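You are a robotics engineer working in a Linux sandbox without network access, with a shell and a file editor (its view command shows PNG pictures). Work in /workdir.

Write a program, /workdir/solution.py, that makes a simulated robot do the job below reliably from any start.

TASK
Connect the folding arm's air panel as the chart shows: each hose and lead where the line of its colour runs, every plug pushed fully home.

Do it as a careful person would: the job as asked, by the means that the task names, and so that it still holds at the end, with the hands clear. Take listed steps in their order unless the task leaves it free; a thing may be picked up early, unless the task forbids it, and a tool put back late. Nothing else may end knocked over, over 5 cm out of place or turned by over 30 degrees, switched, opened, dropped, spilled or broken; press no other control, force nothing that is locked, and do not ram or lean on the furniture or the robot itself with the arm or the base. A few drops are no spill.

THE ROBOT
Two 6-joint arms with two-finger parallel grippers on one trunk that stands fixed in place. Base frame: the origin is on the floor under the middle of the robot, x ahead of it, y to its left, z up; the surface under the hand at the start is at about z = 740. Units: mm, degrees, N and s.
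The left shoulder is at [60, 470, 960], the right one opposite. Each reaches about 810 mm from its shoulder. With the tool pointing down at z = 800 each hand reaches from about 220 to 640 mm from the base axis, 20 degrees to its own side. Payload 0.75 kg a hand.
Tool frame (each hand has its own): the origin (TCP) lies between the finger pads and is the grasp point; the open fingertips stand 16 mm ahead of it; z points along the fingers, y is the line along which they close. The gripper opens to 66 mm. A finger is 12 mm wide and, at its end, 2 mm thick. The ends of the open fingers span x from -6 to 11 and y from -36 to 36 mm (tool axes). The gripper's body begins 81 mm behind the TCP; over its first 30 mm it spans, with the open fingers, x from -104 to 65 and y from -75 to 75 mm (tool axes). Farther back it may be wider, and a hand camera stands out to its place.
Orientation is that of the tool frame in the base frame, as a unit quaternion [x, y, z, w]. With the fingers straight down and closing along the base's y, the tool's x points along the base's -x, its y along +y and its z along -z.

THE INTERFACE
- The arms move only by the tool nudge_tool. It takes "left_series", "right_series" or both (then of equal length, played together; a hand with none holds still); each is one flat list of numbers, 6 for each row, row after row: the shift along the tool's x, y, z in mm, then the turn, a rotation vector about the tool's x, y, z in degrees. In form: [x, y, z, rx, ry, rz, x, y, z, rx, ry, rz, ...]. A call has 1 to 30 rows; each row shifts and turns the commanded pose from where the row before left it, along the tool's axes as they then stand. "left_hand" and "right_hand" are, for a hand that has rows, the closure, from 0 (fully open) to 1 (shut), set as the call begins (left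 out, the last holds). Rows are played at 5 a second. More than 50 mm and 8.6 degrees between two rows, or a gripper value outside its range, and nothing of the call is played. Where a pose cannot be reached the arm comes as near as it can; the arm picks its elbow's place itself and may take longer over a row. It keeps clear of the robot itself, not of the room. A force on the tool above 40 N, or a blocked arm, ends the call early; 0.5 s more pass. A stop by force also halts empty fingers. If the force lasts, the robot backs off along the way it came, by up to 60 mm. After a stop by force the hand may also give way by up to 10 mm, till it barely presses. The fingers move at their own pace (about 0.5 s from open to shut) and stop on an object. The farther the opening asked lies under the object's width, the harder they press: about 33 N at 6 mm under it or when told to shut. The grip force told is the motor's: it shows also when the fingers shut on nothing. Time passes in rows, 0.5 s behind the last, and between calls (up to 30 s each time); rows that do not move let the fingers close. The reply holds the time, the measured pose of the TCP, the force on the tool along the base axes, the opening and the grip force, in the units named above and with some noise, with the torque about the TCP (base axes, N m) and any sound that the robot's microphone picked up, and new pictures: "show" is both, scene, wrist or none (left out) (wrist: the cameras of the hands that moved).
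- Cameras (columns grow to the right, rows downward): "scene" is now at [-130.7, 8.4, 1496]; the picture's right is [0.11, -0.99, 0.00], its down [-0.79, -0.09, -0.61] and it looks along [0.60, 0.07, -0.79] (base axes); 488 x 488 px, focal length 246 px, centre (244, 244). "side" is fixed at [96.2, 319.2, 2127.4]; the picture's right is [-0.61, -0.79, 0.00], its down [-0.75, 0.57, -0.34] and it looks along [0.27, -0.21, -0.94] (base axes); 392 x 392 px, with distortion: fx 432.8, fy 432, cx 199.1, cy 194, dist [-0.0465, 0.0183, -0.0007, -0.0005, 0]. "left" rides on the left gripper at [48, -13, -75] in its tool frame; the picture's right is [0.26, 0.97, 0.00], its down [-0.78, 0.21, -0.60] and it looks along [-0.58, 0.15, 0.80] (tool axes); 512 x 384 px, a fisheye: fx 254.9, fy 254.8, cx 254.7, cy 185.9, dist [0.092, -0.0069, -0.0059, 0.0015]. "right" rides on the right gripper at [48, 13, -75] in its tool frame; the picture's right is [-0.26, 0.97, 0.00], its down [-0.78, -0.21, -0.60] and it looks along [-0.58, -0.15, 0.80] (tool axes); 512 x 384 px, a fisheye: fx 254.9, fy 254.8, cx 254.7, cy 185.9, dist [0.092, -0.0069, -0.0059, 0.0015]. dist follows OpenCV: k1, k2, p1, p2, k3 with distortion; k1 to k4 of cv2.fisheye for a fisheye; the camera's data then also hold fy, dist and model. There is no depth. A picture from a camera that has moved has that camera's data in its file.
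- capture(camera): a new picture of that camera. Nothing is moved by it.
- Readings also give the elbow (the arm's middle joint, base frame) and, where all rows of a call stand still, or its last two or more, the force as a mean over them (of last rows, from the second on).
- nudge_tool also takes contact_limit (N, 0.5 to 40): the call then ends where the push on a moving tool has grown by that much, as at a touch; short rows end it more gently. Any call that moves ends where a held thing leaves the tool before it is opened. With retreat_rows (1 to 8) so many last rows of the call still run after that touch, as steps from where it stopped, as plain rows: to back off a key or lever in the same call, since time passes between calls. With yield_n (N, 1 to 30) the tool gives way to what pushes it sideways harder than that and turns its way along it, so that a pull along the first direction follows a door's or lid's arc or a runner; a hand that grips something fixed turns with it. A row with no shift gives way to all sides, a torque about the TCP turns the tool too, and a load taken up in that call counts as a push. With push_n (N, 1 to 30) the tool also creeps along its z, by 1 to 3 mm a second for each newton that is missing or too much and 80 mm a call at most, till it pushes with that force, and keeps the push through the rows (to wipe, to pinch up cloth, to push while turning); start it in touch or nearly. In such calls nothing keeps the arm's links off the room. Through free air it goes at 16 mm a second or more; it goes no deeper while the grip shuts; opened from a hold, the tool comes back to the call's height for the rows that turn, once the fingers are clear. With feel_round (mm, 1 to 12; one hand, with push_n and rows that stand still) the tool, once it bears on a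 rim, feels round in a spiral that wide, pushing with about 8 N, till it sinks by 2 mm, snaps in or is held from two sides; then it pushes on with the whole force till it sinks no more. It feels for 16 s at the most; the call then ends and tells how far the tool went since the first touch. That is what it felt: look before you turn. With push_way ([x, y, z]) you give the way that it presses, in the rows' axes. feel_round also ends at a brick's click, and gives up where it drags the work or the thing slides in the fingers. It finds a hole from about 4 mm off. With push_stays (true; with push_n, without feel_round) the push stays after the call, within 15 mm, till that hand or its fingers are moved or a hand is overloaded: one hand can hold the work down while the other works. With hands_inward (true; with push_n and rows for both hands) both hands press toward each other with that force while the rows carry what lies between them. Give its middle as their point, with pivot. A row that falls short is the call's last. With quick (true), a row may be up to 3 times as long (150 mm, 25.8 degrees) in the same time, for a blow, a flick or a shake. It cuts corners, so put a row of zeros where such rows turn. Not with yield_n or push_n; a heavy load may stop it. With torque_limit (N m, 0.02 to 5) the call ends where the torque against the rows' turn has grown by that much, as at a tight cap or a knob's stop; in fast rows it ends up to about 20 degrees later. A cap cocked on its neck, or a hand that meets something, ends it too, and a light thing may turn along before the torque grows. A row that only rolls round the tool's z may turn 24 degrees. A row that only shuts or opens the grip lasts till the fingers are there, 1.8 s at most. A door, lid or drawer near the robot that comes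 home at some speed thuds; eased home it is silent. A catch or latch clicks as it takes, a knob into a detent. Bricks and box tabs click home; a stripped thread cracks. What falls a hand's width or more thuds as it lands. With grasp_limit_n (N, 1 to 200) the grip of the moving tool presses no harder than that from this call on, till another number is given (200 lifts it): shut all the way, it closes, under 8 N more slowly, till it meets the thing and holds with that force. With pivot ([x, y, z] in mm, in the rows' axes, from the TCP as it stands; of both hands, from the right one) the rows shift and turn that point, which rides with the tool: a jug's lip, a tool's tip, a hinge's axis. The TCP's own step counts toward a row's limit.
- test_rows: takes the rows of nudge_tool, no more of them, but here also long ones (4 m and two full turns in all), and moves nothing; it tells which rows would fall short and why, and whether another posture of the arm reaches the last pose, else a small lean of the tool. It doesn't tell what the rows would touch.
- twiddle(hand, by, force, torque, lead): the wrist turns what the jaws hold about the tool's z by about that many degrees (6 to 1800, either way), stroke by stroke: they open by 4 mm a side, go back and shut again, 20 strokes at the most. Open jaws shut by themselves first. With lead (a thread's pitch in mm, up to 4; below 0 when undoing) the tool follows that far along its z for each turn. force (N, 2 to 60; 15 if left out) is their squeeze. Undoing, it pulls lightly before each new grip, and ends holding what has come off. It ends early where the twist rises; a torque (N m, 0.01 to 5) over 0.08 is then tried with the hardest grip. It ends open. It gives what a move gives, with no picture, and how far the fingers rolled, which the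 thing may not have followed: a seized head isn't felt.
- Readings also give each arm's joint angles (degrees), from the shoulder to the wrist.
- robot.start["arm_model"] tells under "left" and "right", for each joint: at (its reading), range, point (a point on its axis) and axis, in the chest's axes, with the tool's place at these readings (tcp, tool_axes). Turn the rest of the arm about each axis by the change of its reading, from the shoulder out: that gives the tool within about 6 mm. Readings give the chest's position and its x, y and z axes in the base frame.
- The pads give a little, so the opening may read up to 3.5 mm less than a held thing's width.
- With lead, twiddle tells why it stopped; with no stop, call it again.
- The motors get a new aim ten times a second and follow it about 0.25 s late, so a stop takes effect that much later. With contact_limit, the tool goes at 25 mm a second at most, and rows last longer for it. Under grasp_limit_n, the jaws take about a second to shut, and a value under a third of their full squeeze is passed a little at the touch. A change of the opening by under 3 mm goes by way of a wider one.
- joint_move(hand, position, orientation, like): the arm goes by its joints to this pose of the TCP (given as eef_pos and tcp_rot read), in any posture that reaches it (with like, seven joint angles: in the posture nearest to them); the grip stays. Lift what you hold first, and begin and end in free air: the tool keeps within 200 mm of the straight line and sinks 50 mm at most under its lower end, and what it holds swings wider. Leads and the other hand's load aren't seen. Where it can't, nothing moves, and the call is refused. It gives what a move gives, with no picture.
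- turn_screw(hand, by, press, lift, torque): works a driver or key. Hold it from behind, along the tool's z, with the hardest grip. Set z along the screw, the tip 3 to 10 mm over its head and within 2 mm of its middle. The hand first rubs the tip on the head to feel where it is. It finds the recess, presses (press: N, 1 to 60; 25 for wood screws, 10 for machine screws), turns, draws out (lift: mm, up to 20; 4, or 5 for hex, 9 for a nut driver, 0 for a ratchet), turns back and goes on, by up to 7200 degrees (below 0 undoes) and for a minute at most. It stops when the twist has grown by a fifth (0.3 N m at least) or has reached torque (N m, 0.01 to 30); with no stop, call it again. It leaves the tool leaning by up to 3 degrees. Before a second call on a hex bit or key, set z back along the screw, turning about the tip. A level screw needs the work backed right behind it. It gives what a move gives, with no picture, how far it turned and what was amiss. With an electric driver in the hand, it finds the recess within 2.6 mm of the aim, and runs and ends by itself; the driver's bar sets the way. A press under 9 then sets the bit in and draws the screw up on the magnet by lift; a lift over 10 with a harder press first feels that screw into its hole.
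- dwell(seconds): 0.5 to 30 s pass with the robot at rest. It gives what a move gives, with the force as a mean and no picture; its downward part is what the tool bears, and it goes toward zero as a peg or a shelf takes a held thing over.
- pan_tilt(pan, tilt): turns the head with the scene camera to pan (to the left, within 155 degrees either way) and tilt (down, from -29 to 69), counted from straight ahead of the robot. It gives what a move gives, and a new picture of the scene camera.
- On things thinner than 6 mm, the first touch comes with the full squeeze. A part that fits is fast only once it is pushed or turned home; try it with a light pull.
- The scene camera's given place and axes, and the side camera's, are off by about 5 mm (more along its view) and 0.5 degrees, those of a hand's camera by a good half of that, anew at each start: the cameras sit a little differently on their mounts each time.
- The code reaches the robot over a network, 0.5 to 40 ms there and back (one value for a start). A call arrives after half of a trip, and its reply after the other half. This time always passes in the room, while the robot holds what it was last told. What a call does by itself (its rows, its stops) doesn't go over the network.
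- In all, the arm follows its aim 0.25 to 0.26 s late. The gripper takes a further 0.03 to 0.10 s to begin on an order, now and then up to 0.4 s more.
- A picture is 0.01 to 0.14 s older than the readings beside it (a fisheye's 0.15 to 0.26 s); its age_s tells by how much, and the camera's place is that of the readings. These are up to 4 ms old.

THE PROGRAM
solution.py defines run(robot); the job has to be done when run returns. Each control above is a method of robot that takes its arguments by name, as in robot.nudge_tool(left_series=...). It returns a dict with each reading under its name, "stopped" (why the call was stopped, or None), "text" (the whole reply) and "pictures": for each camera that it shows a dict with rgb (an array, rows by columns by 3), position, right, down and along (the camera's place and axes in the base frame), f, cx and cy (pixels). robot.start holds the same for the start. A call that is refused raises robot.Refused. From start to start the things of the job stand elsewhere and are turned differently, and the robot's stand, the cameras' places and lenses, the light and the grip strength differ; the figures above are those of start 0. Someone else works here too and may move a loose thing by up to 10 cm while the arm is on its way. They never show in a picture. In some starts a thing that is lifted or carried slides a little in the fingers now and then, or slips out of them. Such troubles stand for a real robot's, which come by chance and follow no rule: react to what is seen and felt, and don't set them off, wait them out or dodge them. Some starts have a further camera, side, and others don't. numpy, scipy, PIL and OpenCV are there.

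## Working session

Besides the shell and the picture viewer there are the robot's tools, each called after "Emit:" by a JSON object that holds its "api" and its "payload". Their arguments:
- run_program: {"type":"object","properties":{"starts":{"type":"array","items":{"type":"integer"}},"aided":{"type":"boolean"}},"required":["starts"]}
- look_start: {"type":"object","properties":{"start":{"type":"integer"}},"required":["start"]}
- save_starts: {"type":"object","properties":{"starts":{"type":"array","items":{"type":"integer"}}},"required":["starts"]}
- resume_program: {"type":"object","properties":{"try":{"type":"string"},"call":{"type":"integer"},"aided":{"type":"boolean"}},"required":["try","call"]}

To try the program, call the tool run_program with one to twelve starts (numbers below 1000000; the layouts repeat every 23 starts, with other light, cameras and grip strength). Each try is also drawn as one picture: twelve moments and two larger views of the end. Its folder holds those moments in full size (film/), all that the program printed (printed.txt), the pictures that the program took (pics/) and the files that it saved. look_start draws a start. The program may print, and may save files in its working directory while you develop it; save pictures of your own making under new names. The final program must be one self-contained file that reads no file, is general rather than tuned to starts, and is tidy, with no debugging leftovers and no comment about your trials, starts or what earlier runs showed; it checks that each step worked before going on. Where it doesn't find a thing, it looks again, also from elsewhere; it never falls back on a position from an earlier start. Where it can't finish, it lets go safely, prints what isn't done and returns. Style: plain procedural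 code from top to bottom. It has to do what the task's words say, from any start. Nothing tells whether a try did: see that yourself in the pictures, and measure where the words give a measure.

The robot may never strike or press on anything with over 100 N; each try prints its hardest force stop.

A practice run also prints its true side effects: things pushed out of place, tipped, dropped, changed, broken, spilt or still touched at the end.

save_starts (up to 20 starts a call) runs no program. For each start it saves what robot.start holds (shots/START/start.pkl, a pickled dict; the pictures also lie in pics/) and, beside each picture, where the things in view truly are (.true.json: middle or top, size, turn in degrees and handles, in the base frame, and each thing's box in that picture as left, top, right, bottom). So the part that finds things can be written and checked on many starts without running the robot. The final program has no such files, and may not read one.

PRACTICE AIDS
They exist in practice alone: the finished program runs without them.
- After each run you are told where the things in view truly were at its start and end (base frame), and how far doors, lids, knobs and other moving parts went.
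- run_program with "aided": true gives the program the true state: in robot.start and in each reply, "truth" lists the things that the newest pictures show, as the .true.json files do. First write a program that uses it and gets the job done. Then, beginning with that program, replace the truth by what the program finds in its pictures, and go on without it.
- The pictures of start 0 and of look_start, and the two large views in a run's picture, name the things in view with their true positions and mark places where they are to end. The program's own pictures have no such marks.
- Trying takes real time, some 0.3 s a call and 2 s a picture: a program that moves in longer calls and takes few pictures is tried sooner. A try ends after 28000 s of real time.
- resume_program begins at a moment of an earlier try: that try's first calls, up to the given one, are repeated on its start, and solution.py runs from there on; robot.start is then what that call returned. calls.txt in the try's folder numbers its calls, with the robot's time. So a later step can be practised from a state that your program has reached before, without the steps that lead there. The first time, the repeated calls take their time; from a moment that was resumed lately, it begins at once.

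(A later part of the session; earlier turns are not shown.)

```bash
cd /workdir; ls; ls dev dev/src 2>/dev/null; wc -l dev/src/* dev/rec.py; cat dev/b.sh; cat dev/rec.py; cat dev/s.sh dev/q.sh
```

```text
__pycache__
dev
old
pics
runs
shots
solution.py
src
start0
v
dev:
a1.py
a2.py
a3.py
b.sh
ba0.py
cal.py
cal2.py
cam.py
col.py
crop.py
e.py
e1.py
ed.py
ex1.py
ex2.py
ex3.py
ex4.py
ex5.py
ex6.py
exl.py
exlib.py
jm.py
lay.py
mkheld.py
mkloose.py
mv.py
p.sh
pan.py
pl.py
q.sh
rec.py
s.sh
t1.py
t10.py
t11.py
t12.py
t13.py
t14.py
t15.py
t16.py
t17.py
t18.py
t19.py
t2.py
t20.py
t21.py
t22.py
t23.py
t24.py
t25.py
t26.py
t27.py
t28.py
t3.py
t30.py
t31.py
t32.py
t33.py
t34.py
t4.py
t5.py
t6.py
t7.py
t8.py
t9.py
tools.py
top.py
view.py
x1.py
  59 dev/rec.py
  59 total
#!/bin/bash
# build: b.sh [extra python appended]   |  b.sh final
cd /workdir
if [ "$1" = final ]; then cat src/*.py | grep -vE '^\s*say(_if)?\(' > solution.py; else cat src/*.py dev/rec.py > solution.py; echo -e "$1" >> solution.py; fi
python3 -m py_compile solution.py && wc -l solution.py


import pickle, time, copy, glob, traceback
np.set_printoptions(precision=1, suppress=True, linewidth=200)
LOG=[]; STATES={}; JOB=[None]
def snap():
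    if JOB[0] is not None:
        j={k:v for k,v in JOB[0].items() if k not in ('robot','reading','sightings','cables')}
        STATES[len(LOG)-1]=dict(copy.deepcopy(j),cables={k:np.packbits(v>0) for k,v in JOB[0]['cables'].items()})
class Rec:
    def __init__(s, robot):
        s.r=robot; s.start=robot.start; s.Refused=robot.Refused; s.truth=robot.start.get('truth')
        LOG.append(('start',{},robot.start))
    def __getattr__(s,name):
        def f(**kw):
            snap()
            out=getattr(s.r,name)(**kw)
            o=dict(out)
            if o.get('pictures'): o['pictures']={c:dict(p,rgb=None,png=cv2.imencode('.png',p['rgb'])[1]) for c,p in o['pictures'].items()}
            LOG.append((name,kw,o))
            if out.get('truth'): s.truth=out['truth']
            extra=[k for k in out if k not in KNOWN and 'mean force' not in k and 'joints allow' not in k]
            if out['stopped'] or extra: print('   [%d]'%(len(LOG)-1),str(out['stopped']).split('hand):')[-1][:70],{k[-22:]:out[k] for k in extra})
            return out
        return f
KNOWN=['stops so far','stopped','text','t','chest position','chest axes','head pan, tilt','truth','pictures','taken','arm_model']+[s+k for s in ('left_','right_') for k in ('eef_pos','tcp_rot','contact_force','torque','opening','grasp_force','joint angles','elbow')]
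def save():
    snap(); pickle.dump(LOG,open('log.pkl','wb')); pickle.dump(STATES,open('states.pkl','wb'))
def unpack(s):
    s=dict(s); s['cables']={k:np.unpackbits(v)[:TABLE[...,0].size].reshape(TABLE.shape[:2]).astype(float) for k,v in s['cables'].items()}; s['sightings']=[]; return s
def restore(job,run,call):
    S=pickle.load(open('/workdir/runs/%s/states.pkl'%run,'rb')); off=int(open('/workdir/runs/%s/calls.txt'%run).read().split('\n')[-2].split()[0])-max(S)
    job.update(unpack(S[call-off]))
    for side in SIGN: job[side].update(aim=S[call-off-1][side]['aim'],width=S[call-off-1][side]['width'])
def say(*a): print(len(LOG)-1,*a,flush=True)
def say_if(c,*a):
    if c: say(*a)
def tplugs(rb,col): return ' '.join('T%d,%d,%d/%d'%(*t['centre'],t['tilt']) for t in rb.truth or [] if t['name'].startswith(col) and 'plug' in t['name'])
def shown(plugs): return ' '.join('%s%.1f,%.1f,%.1f h%.0f r%.0f s%.2f'%(p['colour'][:3],*(p['face']-12*p['axis']),bearing(p['axis']),rise_of(p['axis']),p.get('share',0)) for p in plugs)
def force(job,side):
    r=job['reading']; return 'F%s'%np.array(r.get(side+'_mean force',r[side+'_contact_force'])).round()
_run,_new_job=run,new_job
def new_job(robot):
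    JOB[0]=_new_job(robot); return JOB[0]
RESUME=None
def run(robot):
    rb=Rec(robot); t0=time.time()
    try:
        if RESUME: job=new_job(rb); restore(job,*RESUME[:2]); RESUME[2](job)
        else: _run(rb)
    finally:
        save(); print('real',round(time.time()-t0),'sim',JOB[0]['reading']['t'],JOB[0]['reading'].get('stops so far'))
def inhand(h):
    p=unit(h['axis']*[1,0,1]); return 'along %.1f perp %.1f y %.1f a %.1f'%(h['face']@p,h['face']@np.cross([0,1,0],p),h['face'][1],np.degrees(np.arctan2(p[0],p[2])))
def talpha(job,side,col):
    pl,ax=tool(job,side); T=[t for t in job['robot'].truth or [] if t['name'].startswith(col) and 'plug' in t['name'] and length(np.array(t['centre'])-pl)<35]
    if not T: return ''
    t=T[0]; al=np.arange(10,150,0.5); tl=np.degrees(np.arccos(-(np.stack([np.sin(np.radians(al)),0*al,np.cos(np.radians(al))],-1)@ax.T)[:,2]))
    return 'T%d,%d,%d/%d'%(*t['centre'],t['tilt'])+(' Ta%.0f'%al[np.abs(tl-t['tilt']).argmin()] if t['tilt']>30 else '')
#!/bin/bash
# s.sh run_start [from to]: plans and troubles only
d=$(ls -d /workdir/runs/$1|head -1); f=$d/said.txt; [ -f $f ] || f=$d/printed.txt
awk -v a=${2:-0} -v b=${3:-99999} '{n=$1; gsub(/[\[\]]/,"",n); if(n+0>0) cur=n+0; if(cur>=a&&cur<=b) print}' $f | awk '/ search /{ if ($0 ~ / s[01]\./) {print; next} else {n++; last=$0; next}} {if(n) {print "   ("n" empty) " last; n=0}; print}' | grep -E "PLAN|missed|empty|limit|blocked|caged|snap$|travel|reach|left the|HAUL|slip|CHECK" | sed -e "s/ (the readings.*//; s/; the commanded.*//; s/  */ /g; s/ None t/ t/; s/ push \([0-9]*\) .*snap/ SNAP \1/" | cut -c1-${4:-135}
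#!/bin/bash
# q.sh run from to : compact log (empty searches collapsed)
f=$(ls -d /workdir/runs/$1*|head -1)/printed.txt
awk -v a=${2:-0} -v b=${3:-99999} '{n=$1; gsub(/[\[\]]/,"",n); if(n+0>0) cur=n+0; if(cur>=a&&cur<=b) print}' $f | grep -vE 'search [a-z]+ \[[^]]*\]  ?(T.*)?$' | sed -e "s/' since the first touch'/went/; s/, 'd in row.*//; s/it sank and bears again.*commanded pos/SANK/; s/  */ /g" | cut -c1-${4:-150}wc: 'dev/src/*': No such file or directory
```

```bash
cd /workdir; wc -l src/*; cat src/10* src/20* src/30*
```

```text
  246 src/10_motion.py
  104 src/20_camera.py
  191 src/30_plugs.py
  123 src/40_panel.py
   84 src/50_room.py
  140 src/60_survey.py
  138 src/70_plan.py
  173 src/80_handle.py
  102 src/90_job.py
 1301 total
"""Connect the folding arm's air panel: both plugs of five hoses and leads, each pushed home in its socket.

The hands' cameras first measure the panel and, by its sockets, the errors of the arms. Each plug is then gripped
aslant, rolled upright and pushed into its socket. A plug that no arm can take that way is first laid down anew.
"""
import cv2
import numpy as np
from scipy import ndimage
from scipy.optimize import least_squares
from scipy.spatial.transform import Rotation

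# The lines of the chart, in the order of work: the back row first, so that no plug stands in the hand's way.
WIRING = {"yellow": ("SW", "HOME"), "green": ("B", "UP"), "red": ("DOWN", "A"), "black": ("ARM", "COIL"),
          "blue": ("OUT", "P")}
UP = np.array([0.0, 0.0, 1.0])
LEVEL = np.array([1.0, 1.0, 0.0])
TABLE_Z = 740.0


# ---------------------------------------------------------------- geometry

def length(v):
    return np.linalg.norm(v, axis=-1)


def unit(v):
    return v / (length(v)[..., None] + 1e-12)


def turn(axis, degrees):
    i, j = {"x": (1, 2), "y": (2, 0), "z": (0, 1)}[axis]
    angle = np.radians(degrees)
    matrix = np.zeros(np.shape(angle) + (3, 3)) + np.eye(3)
    matrix[..., i, i] = matrix[..., j, j] = np.cos(angle)
    matrix[..., j, i], matrix[..., i, j] = np.sin(angle), -np.sin(angle)
    return matrix


def spin(vector):
    return Rotation.from_rotvec(vector, degrees=True).as_matrix()


def spin_of(matrix):
    return Rotation.from_matrix(matrix).as_rotvec(degrees=True)


def bearing(v):
    return np.degrees(np.arctan2(v[..., 1], v[..., 0]))


def rise_of(v):
    return np.degrees(np.arctan2(v[..., 2], length(v[..., :2])))


def direction(heading, rise=0.0):
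    return (turn("z", heading) @ turn("y", -rise))[..., 0]


def leaning(heading, lean):
    """Tool axes for fingers that point down and lean toward a heading, with the camera below them."""
    return turn("z", heading) @ turn("y", 180 - lean)


def lattice(*ticks):
    return [a.ravel() for a in np.meshgrid(*ticks, indexing="ij")]


# ---------------------------------------------------------------- arms

SIGN = {"left": -1, "right": 1}
UPPER_ARM, FOREARM, HAND = np.array([59.55, 0.0, 300.0]), 300.0, 199.7
TOOL_AT_ZERO = turn("y", 90)
# What is used of each joint's range: clear of the stops, of the stretched elbow and of the straight wrist.
JOINT_RANGE = np.array([[-120, -90, 28, -168, 14, -168], [120, 65, 165, 168, 119, 168]])
PARKED = np.array([0.0, -15.0, 118.0, 0.0, 77.0, 0.0])
LEARNING = np.array([0.4, 0.7, 0.6, 0.3, 0.4, 0.3])
# N m for each degree by which a joint lags behind its aim.
STIFFNESS = np.array([3.0, 4.0, 3.5, 0.8, 3.0, 0.8])


def shoulder(side):
    return np.array([60.0, -470.0 * SIGN[side], 960.0])


def forward(side, q):
    waist, lift, elbow, roll, pitch, twist = np.moveaxis(q, -1, 0)
    upper = turn("z", SIGN[side] * waist) @ turn("y", lift)
    fore = upper @ turn("y", elbow - 90)
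    axes = fore @ turn("x", SIGN[side] * roll) @ turn("y", pitch) @ turn("x", SIGN[side] * twist) @ TOOL_AT_ZERO
    return shoulder(side) + upper @ UPPER_ARM + FOREARM * fore[..., 0] + HAND * axes[..., 2], axes


def inverse(side, place, axes):
    """Joint angles for tool poses. Out of reach, the arm comes out stretched."""
    wrist = place - HAND * axes[..., 2] - shoulder(side)
    upper = length(UPPER_ARM)
    span = np.clip(length(wrist), 50, upper + FOREARM - 0.01)
    upper_rise = rise_of(wrist) + np.degrees(np.arccos((upper**2 + span**2 - FOREARM**2) / (2 * upper * span)))
    fore_rise = rise_of(wrist) - np.degrees(np.arccos((FOREARM**2 + span**2 - upper**2) / (2 * FOREARM * span)))
    lift = rise_of(UPPER_ARM) - upper_rise
    m = turn("y", fore_rise) @ turn("z", -bearing(wrist)) @ axes @ TOOL_AT_ZERO.T
    roll = np.degrees(np.arctan2(m[..., 1, 0], -m[..., 2, 0]))
    pitch = np.degrees(np.arccos(np.clip(m[..., 0, 0], -1, 1)))
    twist = np.degrees(np.arctan2(m[..., 0, 1], m[..., 0, 2]))
    s = SIGN[side]
    return np.stack([s * bearing(wrist), lift, 90 - fore_rise - lift, s * roll, pitch, s * twist], -1)


def strain(q):
    """How awkward postures are: near 0 in the middle of the joints' ranges, infinite outside them."""
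    margin = np.minimum(q - JOINT_RANGE[0], JOINT_RANGE[1] - q)
    return np.where(margin.min(-1) > 0, 3 * np.exp(-np.abs(margin) / 10).sum(-1), np.inf)


def slopes_of(side, q):
    """How far the tool goes for a degree of each joint."""
    return (forward(side, q + 0.01 * np.eye(6))[0] - forward(side, q)[0]) / 0.01


def nudged(side, q, place, count=6):
    """The posture near q that brings the tool to a place close by, with only its first joints."""
    slopes = slopes_of(side, q)[:count]
    change = slopes @ np.linalg.solve(slopes.T @ slopes + 2 * np.eye(3), place - forward(side, q)[0])
    return q + np.pad(change, (0, 6 - count))


def read_joints(reading, side):
    """The joint readings, sharpened by the finer reading of the tool's place."""
    return nudged(side, np.delete(reading[side + "_joint angles"], 2), np.array(reading[side + "_eef_pos"]))


def joints(job, side):
    """The true joint angles: the readings with the offsets that the calibration found."""
    return read_joints(job["reading"], side) + job[side]["offset"]


def tool(job, side):
    return forward(side, joints(job, side))


def opening(job, side):
    return job["reading"][side + "_opening"]


def play(job, side, rows, **options):
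    """Play rows on one hand. Gives the reason of a stop, or None."""
    arm = job[side]
    reading = job["reading"] = job["robot"].nudge_tool(
        **{side + "_series": np.ravel(rows).tolist(), side + "_hand": float(1 - arm["width"] / 66)}, **options)
    job["heard"] += str(reading.get("heard", ""))
    stop = reading["stopped"] or next((name for name in reading if "out of reach" in name), None)
    if stop:
        arm.update(aim=read_joints(reading, side), sure=False)
    return stop


def send(job, side, aims, still=1):
    """Play aims for the joint readings as rows of the tool."""
    postures = [job[side]["aim"]]
    for aim in aims + aims[-1:] * still:
        (p0, r0), (p1, r1) = forward(side, postures[-1]), forward(side, aim)
        parts = int(max(length(p1 - p0) / 42, length(spin_of(r0.T @ r1)) / 7.6,
                        np.abs(aim - postures[-1]).max() / 8)) + 1
        postures += list(np.linspace(postures[-1], aim, parts + 1)[1:])
    places, axes = forward(side, np.array(postures))
    rows = [np.r_[(places[k + 1] - places[k]) @ axes[k], spin_of(axes[k].T @ axes[k + 1])]
            for k in range(len(postures) - 1)]
    for first in range(0, len(rows), 30):
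        job[side]["aim"] = postures[:first + 31][-1]
        stop = play(job, side, rows[first:first + 30])
        if stop:
            return stop
    return None


def leads(job, side, q):
    """How far the aim must lie from a posture to overcome weight and friction: for falling and for growing angles."""
    place, axes = forward(side, q)
    reach = length((place - HAND * axes[:, 2] - shoulder(side)) * LEVEL)
    return job[side]["learnt"] + [[-0.17, -0.75 - reach / 330, -0.8, -0.3, -0.4, -0.3],
                                  [0.17, -0.2, 0.1, 0.3, 0.1, 0.3]]


def follow(job, side, path, learn=False, push=0):
    """Move through postures. With learn, the leads are corrected by what is missing at the end. With push, the soft
    joints are then wound up so that the tool bears straight down with so many newtons."""
    arm = job[side]
    last = joints(job, side)
    lead = np.clip(arm["aim"] + arm["offset"] - last, *leads(job, side, last))
    way, aims = np.zeros(6), []
    for q in path:
        moving = np.abs(q - last) > 0.04
        way, last = np.where(moving, np.sign(q - last), way), np.where(moving, q, last)
        aims.append(q + np.select([way < 0, way > 0], leads(job, side, q), lead) - arm["offset"])
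    if push:
        aims.append(aims[-1] - push * np.degrees(slopes_of(side, last)[:, 2]) / 1000 / STIFFNESS)
    stop = send(job, side, aims)
    if learn and not stop:
        missing = np.clip(path[-1] - joints(job, side), -0.6, 0.6)
        arm["learnt"] = np.clip(arm["learnt"] + LEARNING * missing * [way < 0, way > 0], -0.9, 0.9)
    return stop


def slide(job, side, place, axes, step=16, **options):
    """Move the tool along a straight line."""
    q, (p0, r0) = joints(job, side), tool(job, side)
    swing = spin_of(r0.T @ axes)
    count = int(max(length(place - p0) / step, length(swing) / 6)) + 1
    shares = np.linspace(0, 1, count + 1)[1:, None]
    path = inverse(side, p0 + shares * (place - p0), r0 @ spin(shares * swing))
    if np.abs(np.diff(np.vstack([q, path]), axis=0)).max() > 40:
        return "out of reach"
    return follow(job, side, list(path), **options)


def settle(job, side, place, axes, within):
    """Bring the tool to a pose in free air, correcting it till it is so near."""
    for _ in range(3):
        stop = slide(job, side, place, axes, learn=True)
        if stop or length(tool(job, side)[0] - place) < within:
            break
    say_if(length(tool(job, side)[0] - place) > within, "  settle", tool(job, side)[0] - place)
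    return stop


def lift(job, side, height):
    place, axes = tool(job, side)
    return slide(job, side, place + height * UP, axes, step=22)


def grip(job, side, width, **options):
    job[side]["width"] = width
    return play(job, side, np.zeros((3, 6)), **options)


def take_aim(job, side, q):
    """Go to a posture in free air by the joints, after which the arm's aim is known exactly. Tells whether it could."""
    aim = q - job[side]["offset"] + leads(job, side, q).mean(0)
    place, axes = forward(side, aim)
    try:
        job["reading"] = job["robot"].joint_move(hand=side, position=place.tolist(), like=np.insert(aim, 2, 0).tolist(),
                                                 orientation=Rotation.from_matrix(axes).as_quat().tolist())
    except job["robot"].Refused:
        return False
    job[side].update(aim=aim, sure=not job["reading"]["stopped"])
    return True


# ---------------------------------------------------------------- cameras

# Tints beside that of the table: log(red / green), log(blue / green).
TINT = {"red": (0.95, 0.03), "green": (-0.7, -0.35), "blue": (-0.54, 0.69), "yellow": (0.12, -0.95),
        "brass": (0.25, -0.8)}


def view_of(picture):
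    u, _, v = np.linalg.svd(np.array([picture["right"], picture["down"], picture["along"]], float).T)
    return dict(picture, axes=u @ v, position=np.array(picture["position"], float),
                image=np.asarray(picture["rgb"], np.float32))


def true_view(side, view, q, offset, mount):
    """A hand camera's view as it truly is, for so much offset of the joints and of its mount."""
    (p0, p1), (r0, r1) = forward(side, np.array([q, q + offset]))
    return dict(view, position=p1 + r1 @ ((view["position"] - p0) @ r0 + mount[:3]),
                axes=r1 @ spin(mount[3:]) @ r0.T @ view["axes"])


def moved_view(view, change):
    return dict(view, position=view["position"] + change[:3], axes=spin(change[3:]) @ view["axes"])


def look(job, side):
    arm = job[side]
    given = view_of(job["robot"].capture(camera=side)["pictures"][side])
    q = read_joints(job["reading"], side)
    view = true_view(side, given, q, arm["offset"], arm["mount"])
    view["taken"] = side, {key: value for key, value in given.items() if key not in ("image", "rgb")}, q
    view["table"] = arm["table"] = table_colour(view, arm["table"])
    return view


def lens(view, angle):
    k, a2 = view["dist"], angle * angle
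    return 1 + a2 * (k[0] + a2 * (k[1] + a2 * (k[2] + a2 * k[3])))


def project(view, points):
    p = (points - view["position"]) @ view["axes"]
    if view.get("model") == "fisheye":
        off = np.hypot(p[..., 0], p[..., 1]) + 1e-9
        angle = np.minimum(np.arctan2(off, p[..., 2]), 1.5)
        scale = angle * lens(view, angle) / off
    else:
        scale = 1 / np.maximum(p[..., 2], 1e-3)
    return np.stack([view["cx"] + view["f"] * scale * p[..., 0],
                     view["cy"] + view.get("fy", view["f"]) * scale * p[..., 1]], -1)


def sight(view, pixels):
    """Directions in which pixels of a hand's camera look."""
    xy = (np.asarray(pixels, float) - [view["cx"], view["cy"]]) / [view["f"], view["fy"]]
    off = length(xy)[..., None] + 1e-9
    angle = off
    for _ in range(10):
        angle = off / lens(view, angle)
    return np.concatenate([xy / off * np.sin(angle), np.cos(angle)], -1) @ view["axes"].T


def read(image, pixels):
    pixels = pixels.astype(np.float32)
    return cv2.remap(image, pixels[..., 0], pixels[..., 1], cv2.INTER_LINEAR)


def in_picture(view, pixels, margin=3):
    height, width = view["image"].shape[:2]
    return np.all((pixels > margin) & (pixels < np.array([width, height]) - 1 - margin), axis=-1)


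def level_grid(centre, reach, step):
    """Points of a level square: rows run along x, columns along y."""
    ticks = np.arange(-int(reach / step), int(reach / step) + 1) * step
    x, y = np.meshgrid(ticks, ticks, indexing="ij")
    return centre + np.stack([x, y, 0 * x], -1)


def table_colour(view, otherwise):
    """The colour of the lit table, against which all other colours are judged."""
    pixels = project(view, level_grid(np.array([480.0, 0, TABLE_Z]), 600, 6)[65:140])
    colours = read(view["image"], pixels)[in_picture(view, pixels, 20)] + 4
    tint = np.log(colours / colours[:, 1:2])
    colours = colours[(np.abs(tint[:, 0] - 0.07) < 0.2) & (np.abs(tint[:, 2] + 0.22) < 0.17) & (colours[:, 1] > 80)]
    if len(colours) < 200:
        return otherwise
    return np.median(colours[colours[:, 1] >= 0.7 * np.percentile(colours[:, 1], 80)], axis=0)


def likeness(view, colour):
    """For each pixel, from 0 to 1, how well it matches a colour."""
    if colour not in view:
        light = np.log((cv2.GaussianBlur(view["image"], (0, 0), 0.7) + 4) / view["table"])
        a, b = light[..., 0] - light[..., 1], light[..., 2] - light[..., 1]
        if colour == "black":
            strength, purity = (1.5 * (b - a) - light[..., 2] - 0.65) / 0.55, (0.45 - np.hypot(a, b - 0.15)) / 0.15
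        else:
            ta, tb = np.array(TINT[colour]) / np.sum(np.square(TINT[colour]))
            along, across = a * ta + b * tb, np.abs(a * tb - b * ta)
            strength, purity = (along - 0.2) / 0.4, (0.2 + 0.4 * along - across) / 0.15
        view[colour] = np.float32(np.clip(strength, 0, 1) * np.clip(purity, 0, 1))
    return view[colour]


# ---------------------------------------------------------------- plugs
# A plug is given by its colour, the middle of its barrel's front face and its axis, which points along the pin.

BARREL, TAIL = 28.0, 10.0
HOSE = {"radius": 7.42, "pin": 14.0, "shank": 3.45, "tip": 2.3}
LEAD = {"radius": 6.42, "pin": 9.3, "shank": 2.65, "tip": 1.1}
ON_BARREL = 40
KIND = {"red": HOSE, "green": HOSE, "blue": HOSE, "yellow": LEAD, "black": LEAD}


def middle_of(plug):
    return plug["face"] - BARREL / 2 * plug["axis"]


def outline(eye, face, axis, kind):
    """Points on the outline of plugs as seen from a place, and the outward direction at each. The first lie on the
    barrel, the others on the tail and the tip of the pin."""
    face, axis = face[..., None, :], axis[..., None, :]
    height = np.sum((eye - face) * axis, -1, keepdims=True)
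    toward = eye - face - height * axis
    distance, toward = length(toward)[..., None], unit(toward)
    across = np.cross(axis, toward)

    def flanks(places, radii):
        cos = np.minimum(np.tile(radii, 2)[:, None] / distance, 0.9)
        normals = cos * toward + np.repeat([-1, 1], len(places))[:, None] * np.sqrt(1 - cos**2) * across
        return face + np.tile(places, 2)[:, None] * axis + np.tile(radii, 2)[:, None] * normals, normals

    def rim(place, radius, way, angles):
        angles = np.radians(np.r_[angles, np.negative(angles)])[:, None]
        far_side = np.clip(way * (height - place) / distance / 0.03, -1, 1)
        points = face + place * axis + radius * (np.sin(angles) * across - far_side * np.cos(angles) * toward)
        normals = unit(np.cross(points - eye, np.cross(points - face, axis)))
        return points, way * normals * np.sign(np.sum(normals * axis, -1, keepdims=True))

    radius, on_tail = kind["radius"], np.array([2.5, 5, 7.5])
    parts = (flanks(-np.linspace(1.5, BARREL - 1.5, 12), np.full(12, radius)), rim(0, radius, 1, [8, 20, 34, 43, 52, 61]),
             rim(0.25 - BARREL, radius, -1, [45, 55]), flanks(-BARREL - on_tail, 4.78 - 0.175 * on_tail),
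             flanks(kind["pin"] * np.array([0.45, 0.65]), np.full(2, kind["shank"])),
             rim(-BARREL - TAIL, 3.0, -1, [10, 28]), rim(kind["pin"], kind["tip"], 1, [10, 35]))
    return (np.concatenate(part, -2) for part in zip(*parts))


def cover(view, colour, faces, axes, gap):
    """For many guessed poses: how much the colour fills the barrel and ends within a gap of its outline."""
    points, normals = (part[:, :ON_BARREL] for part in outline(view["position"], faces, axes, KIND[colour]))
    inside, outside = (read(likeness(view, colour), project(view, points + k * normals)) for k in (-gap, gap))
    return (inside - outside).mean(-1)


def find_edges(view, colour, face, axis, reach):
    """Near each point of a barrel's outline, the pixel at which its colour ends."""
    points, normals = outline(view["position"], face, axis, KIND[colour])
    pixels = project(view, points)
    outward = unit(project(view, points + 0.1 * normals) - pixels)
    steps = np.arange(-reach - 2.5, reach + 2.6, 0.25)
    line = pixels[:, None] + steps[:, None] * outward[:, None]
    profile = np.mean([read(view["image"], line + k * outward[:, None, ::-1] * [1, -1]) for k in (-1, 0, 1)], axis=0)
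    match = read(likeness(view, colour), line)
    drop = match[:, :-20] - match[:, 20:]
    drop[ON_BARREL * (reach > 1.5):] = 1
    slope = length(ndimage.gaussian_filter1d(profile, 2.8, axis=1, order=1))[:, 10:-10]
    best = np.argmax(np.sqrt(slope) * drop * np.exp(-0.5 * (steps[10:-10] / reach)**2), axis=1)
    rows, light = np.arange(len(points)), profile**2
    share = np.einsum("nsc,nc->ns", light, unit(light[rows, best + 18] - light[rows, best + 2]))
    rise = ndimage.gaussian_filter1d(share, 2.8, axis=1, order=1)[:, 10:-10]
    for _ in range(5):
        best = np.clip(best, 1, rise.shape[1] - 2)
        before, top, after = (rise[rows, best + k] for k in (-1, 0, 1))
        offset = steps[10:-10][best] + 0.125 * (after - before) / np.maximum(2 * top - before - after, 1e-6)
        found = (top >= np.maximum(before, after)) & (slope[rows, best] > 1) & (drop[rows, best] > 0.35)
        best = best + np.argmax([before, top, after], axis=0) - 1
    return pixels + offset[:, None] * outward, outward, found & in_picture(view, pixels)


def fit_plug(view, colour, face, axis, doubt, reaches=(4, 3, 2, 1.5, 1, 1)):
    """Fit a plug's outline to a picture, seeking its edges within fewer and fewer pixels. doubt(face, axis) gives the
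    misfit with what is known besides. The plug's share is the part of its outline that the picture confirms."""
    for reach in reaches:
        spots, outward, found = find_edges(view, colour, face, axis, reach)
        tilts = np.linalg.svd(axis[None])[2][1:] / 20
        changes = np.vstack([np.zeros(5), 0.01 * np.eye(5)])
        axes = unit(axis + changes[:, 3:] @ tilts)
        faces = face + changes[:, :3] + BARREL / 2 * (axes - axis)
        points, _ = outline(view["position"], faces, axes, KIND[colour])
        gaps = np.sum((project(view, points) - spots) * outward, -1)[:, found]
        misfits = np.hstack([gaps / 0.25, [doubt(*pose) for pose in zip(faces, axes)], changes / 3])
        slopes, change, slack = (misfits[1:] - misfits[0]) / 0.01, np.zeros(5), 0.2 + reach**2 / 14
        weights = np.ones(misfits.shape[1])
        for loose in (4, 3, 2, 1.5, 1, 1, 1):
            gap = 0.25 * (misfits[0] + change @ slopes)[:found.sum()]
            weights[:found.sum()] = 1 / (1 + (gap / slack / loose)**2)
            change = -np.linalg.solve(slopes * weights @ slopes.T, slopes * weights @ misfits[0])
        turned = unit(axis + change[3:] @ tilts)
        face, axis = face + change[:3] + BARREL / 2 * (turned - axis), turned
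    return {"colour": colour, "face": face, "axis": axis, "share": np.sum(np.exp(-(gap / 2 / slack)**2)) / len(found)}


def refit_plug(view, plug, axes, shifts, turns):
    """Find a plug again that may have shifted along the given axes and turned about them by up to so much."""
    ticks = [np.linspace(-most, most, 2 * int(most / step) + 1) * (most >= step)
             for most, step in zip(np.r_[shifts, turns], [2, 2, 2, 8, 8, 8])]
    tries = np.array(lattice(*ticks)).T
    pointers = spin(tries[:, 3:] @ axes.T) @ plug["axis"]
    faces = middle_of(plug) + tries[:, :3] @ axes.T + BARREL / 2 * pointers
    best = np.argmax(cover(view, plug["colour"], faces, pointers, 1.3) - 0.03 * length(tries / np.r_[shifts, turns]))

    def doubt(face, axis):
        shifted, turned = face - BARREL / 2 * axis - middle_of(plug), np.degrees(np.cross(plug["axis"], axis))
        return 2 * np.r_[shifted @ axes / shifts, turned @ axes / turns]

    return fit_plug(view, plug["colour"], faces[best], pointers[best], doubt)


def pointing(view, colour, face, axis):
    """Evidence, from -2 to 2, that the pin is at the front of a guessed pose and the cable at its rear."""
    across = unit(np.cross(axis, face - view["position"]))

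    def along(name, distances, spread):
        points = face + np.multiply.outer(distances, axis)[:, None] + np.multiply.outer(spread, across)
        return read(likeness(view, name), project(view, points)).max(1).mean()

    near, far, spread = np.array([4.0, 6, 8]), TAIL + np.array([5.0, 8, 11, 14]), np.arange(-3.0, 4.0)
    if KIND[colour] is HOSE:
        mark = along("brass", near + 3, [-1, 1]) - along("brass", -BARREL - near - 3, [-1, 1])
    else:
        mark = along("black", -BARREL - near, [-1, 1]) - along("black", near + 1, [0])
    return mark + along(colour, -BARREL - far, spread) - along(colour, far, spread)


def own_axes(axis):
    """Axes along a lying plug, across it and above it."""
    return turn("z", bearing(axis)) @ turn("y", -rise_of(axis))


def merit(view, plug):
    """How surely a fitted plug is one: above 1 for a clear one."""
    colour, face, axis = plug["colour"], plug["face"], plug["axis"]
    filled = cover(view, colour, face[None], axis[None], 1.5)[0]
    return plug["share"] + 0.4 * min(filled, 0.7) + 0.15 * min(pointing(view, colour, face, axis), 1.2)


def plug_among(view, colour, middles, axes, raised):
    """The plug that fits the best of many guessed poses, with its merit."""
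    scores = cover(view, colour, middles + BARREL / 2 * axes, axes, 2.0) if len(middles) else [0]
    if max(scores) < 0.3:
        return {"merit": 0}
    middle, axis = middles[np.argmax(scores)], axes[np.argmax(scores)]
    if pointing(view, colour, middle + BARREL / 2 * axis, axis) < 0:
        axis = -axis
    guess = {"colour": colour, "face": middle + BARREL / 2 * axis, "axis": axis}
    plug = refit_plug(view, guess, own_axes(axis), np.array([6, 4, 3 if raised else 1.5]), np.array([1, 12 if raised else 3, 8]))
    return dict(plug, merit=merit(view, plug) - 0.06 * raised)


def find_bars(view, colour):
    """The places on the table and the headings at which a view shows a bar of a colour as thick as a plug."""
    radius = KIND[colour]["radius"]
    grid = level_grid(view["position"] * LEVEL + (TABLE_Z + radius) * UP, 330, 2.5)
    top = read(likeness(view, colour), project(view, grid))
    headings, scores = np.arange(0, 180, 15.0), []
    for heading in headings:
        along, across, _ = np.moveaxis(level_grid(np.zeros(3), 18, 2.5) @ turn("z", heading), -1, 0)
        strips = [(np.abs(along) < 12) & (np.abs(across - at) < width)
                  for at, width in ((0, radius - 1), (radius + 5, 2), (-radius - 5, 2))]
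        inside, *sides = (cv2.filter2D(top, -1, strip / strip.sum()) for strip in strips)
        scores.append(inside - 0.7 * np.maximum(*sides) - 0.3 * np.minimum(*sides))
    best = cv2.GaussianBlur(np.max(scores, axis=0), (0, 0), 1)
    peaks = (best > 0.38) & (best == cv2.dilate(best, np.ones((7, 7))))
    return zip(grid[peaks], headings[np.argmax(scores, axis=0)[peaks]])


def find_plugs(view, colour, possible):
    """The loose plugs of a colour in a hand camera's view. possible(points, eye) tells where one may be seen."""
    eye, plugs = view["position"], []
    for place, seen_heading in find_bars(view, colour):
        for heights, slopes in (([0], [0]), ([5, 12], [-18, -36]), ([25, 45], [0, -20, -40])):
            shift, heading, height, slope = lattice([-6.0, 0, 6], np.r_[-24:25:12, 156:205:12], heights, slopes)
            axes = direction(seen_heading + heading, slope)
            middles = place + (eye - place) / (eye - place)[2] * height[:, None] + shift[:, None] * axes
            allowed = possible(middles, eye)
            plug = plug_among(view, colour, middles[allowed], axes[allowed], heights[0] > 0)
            if plug["merit"] > 0.92 and possible(middle_of(plug), eye):
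                plugs.append(plug)
            if plug["merit"] > 1.2:
                break
    plugs.sort(key=lambda plug: -plug["merit"])
    rays = [unit(middle_of(plug) - eye) for plug in plugs]
    return [plug for k, plug in enumerate(plugs) if all(length(np.cross(middle_of(plug) - eye, ray)) > 12 for ray in rays[:k])]
```

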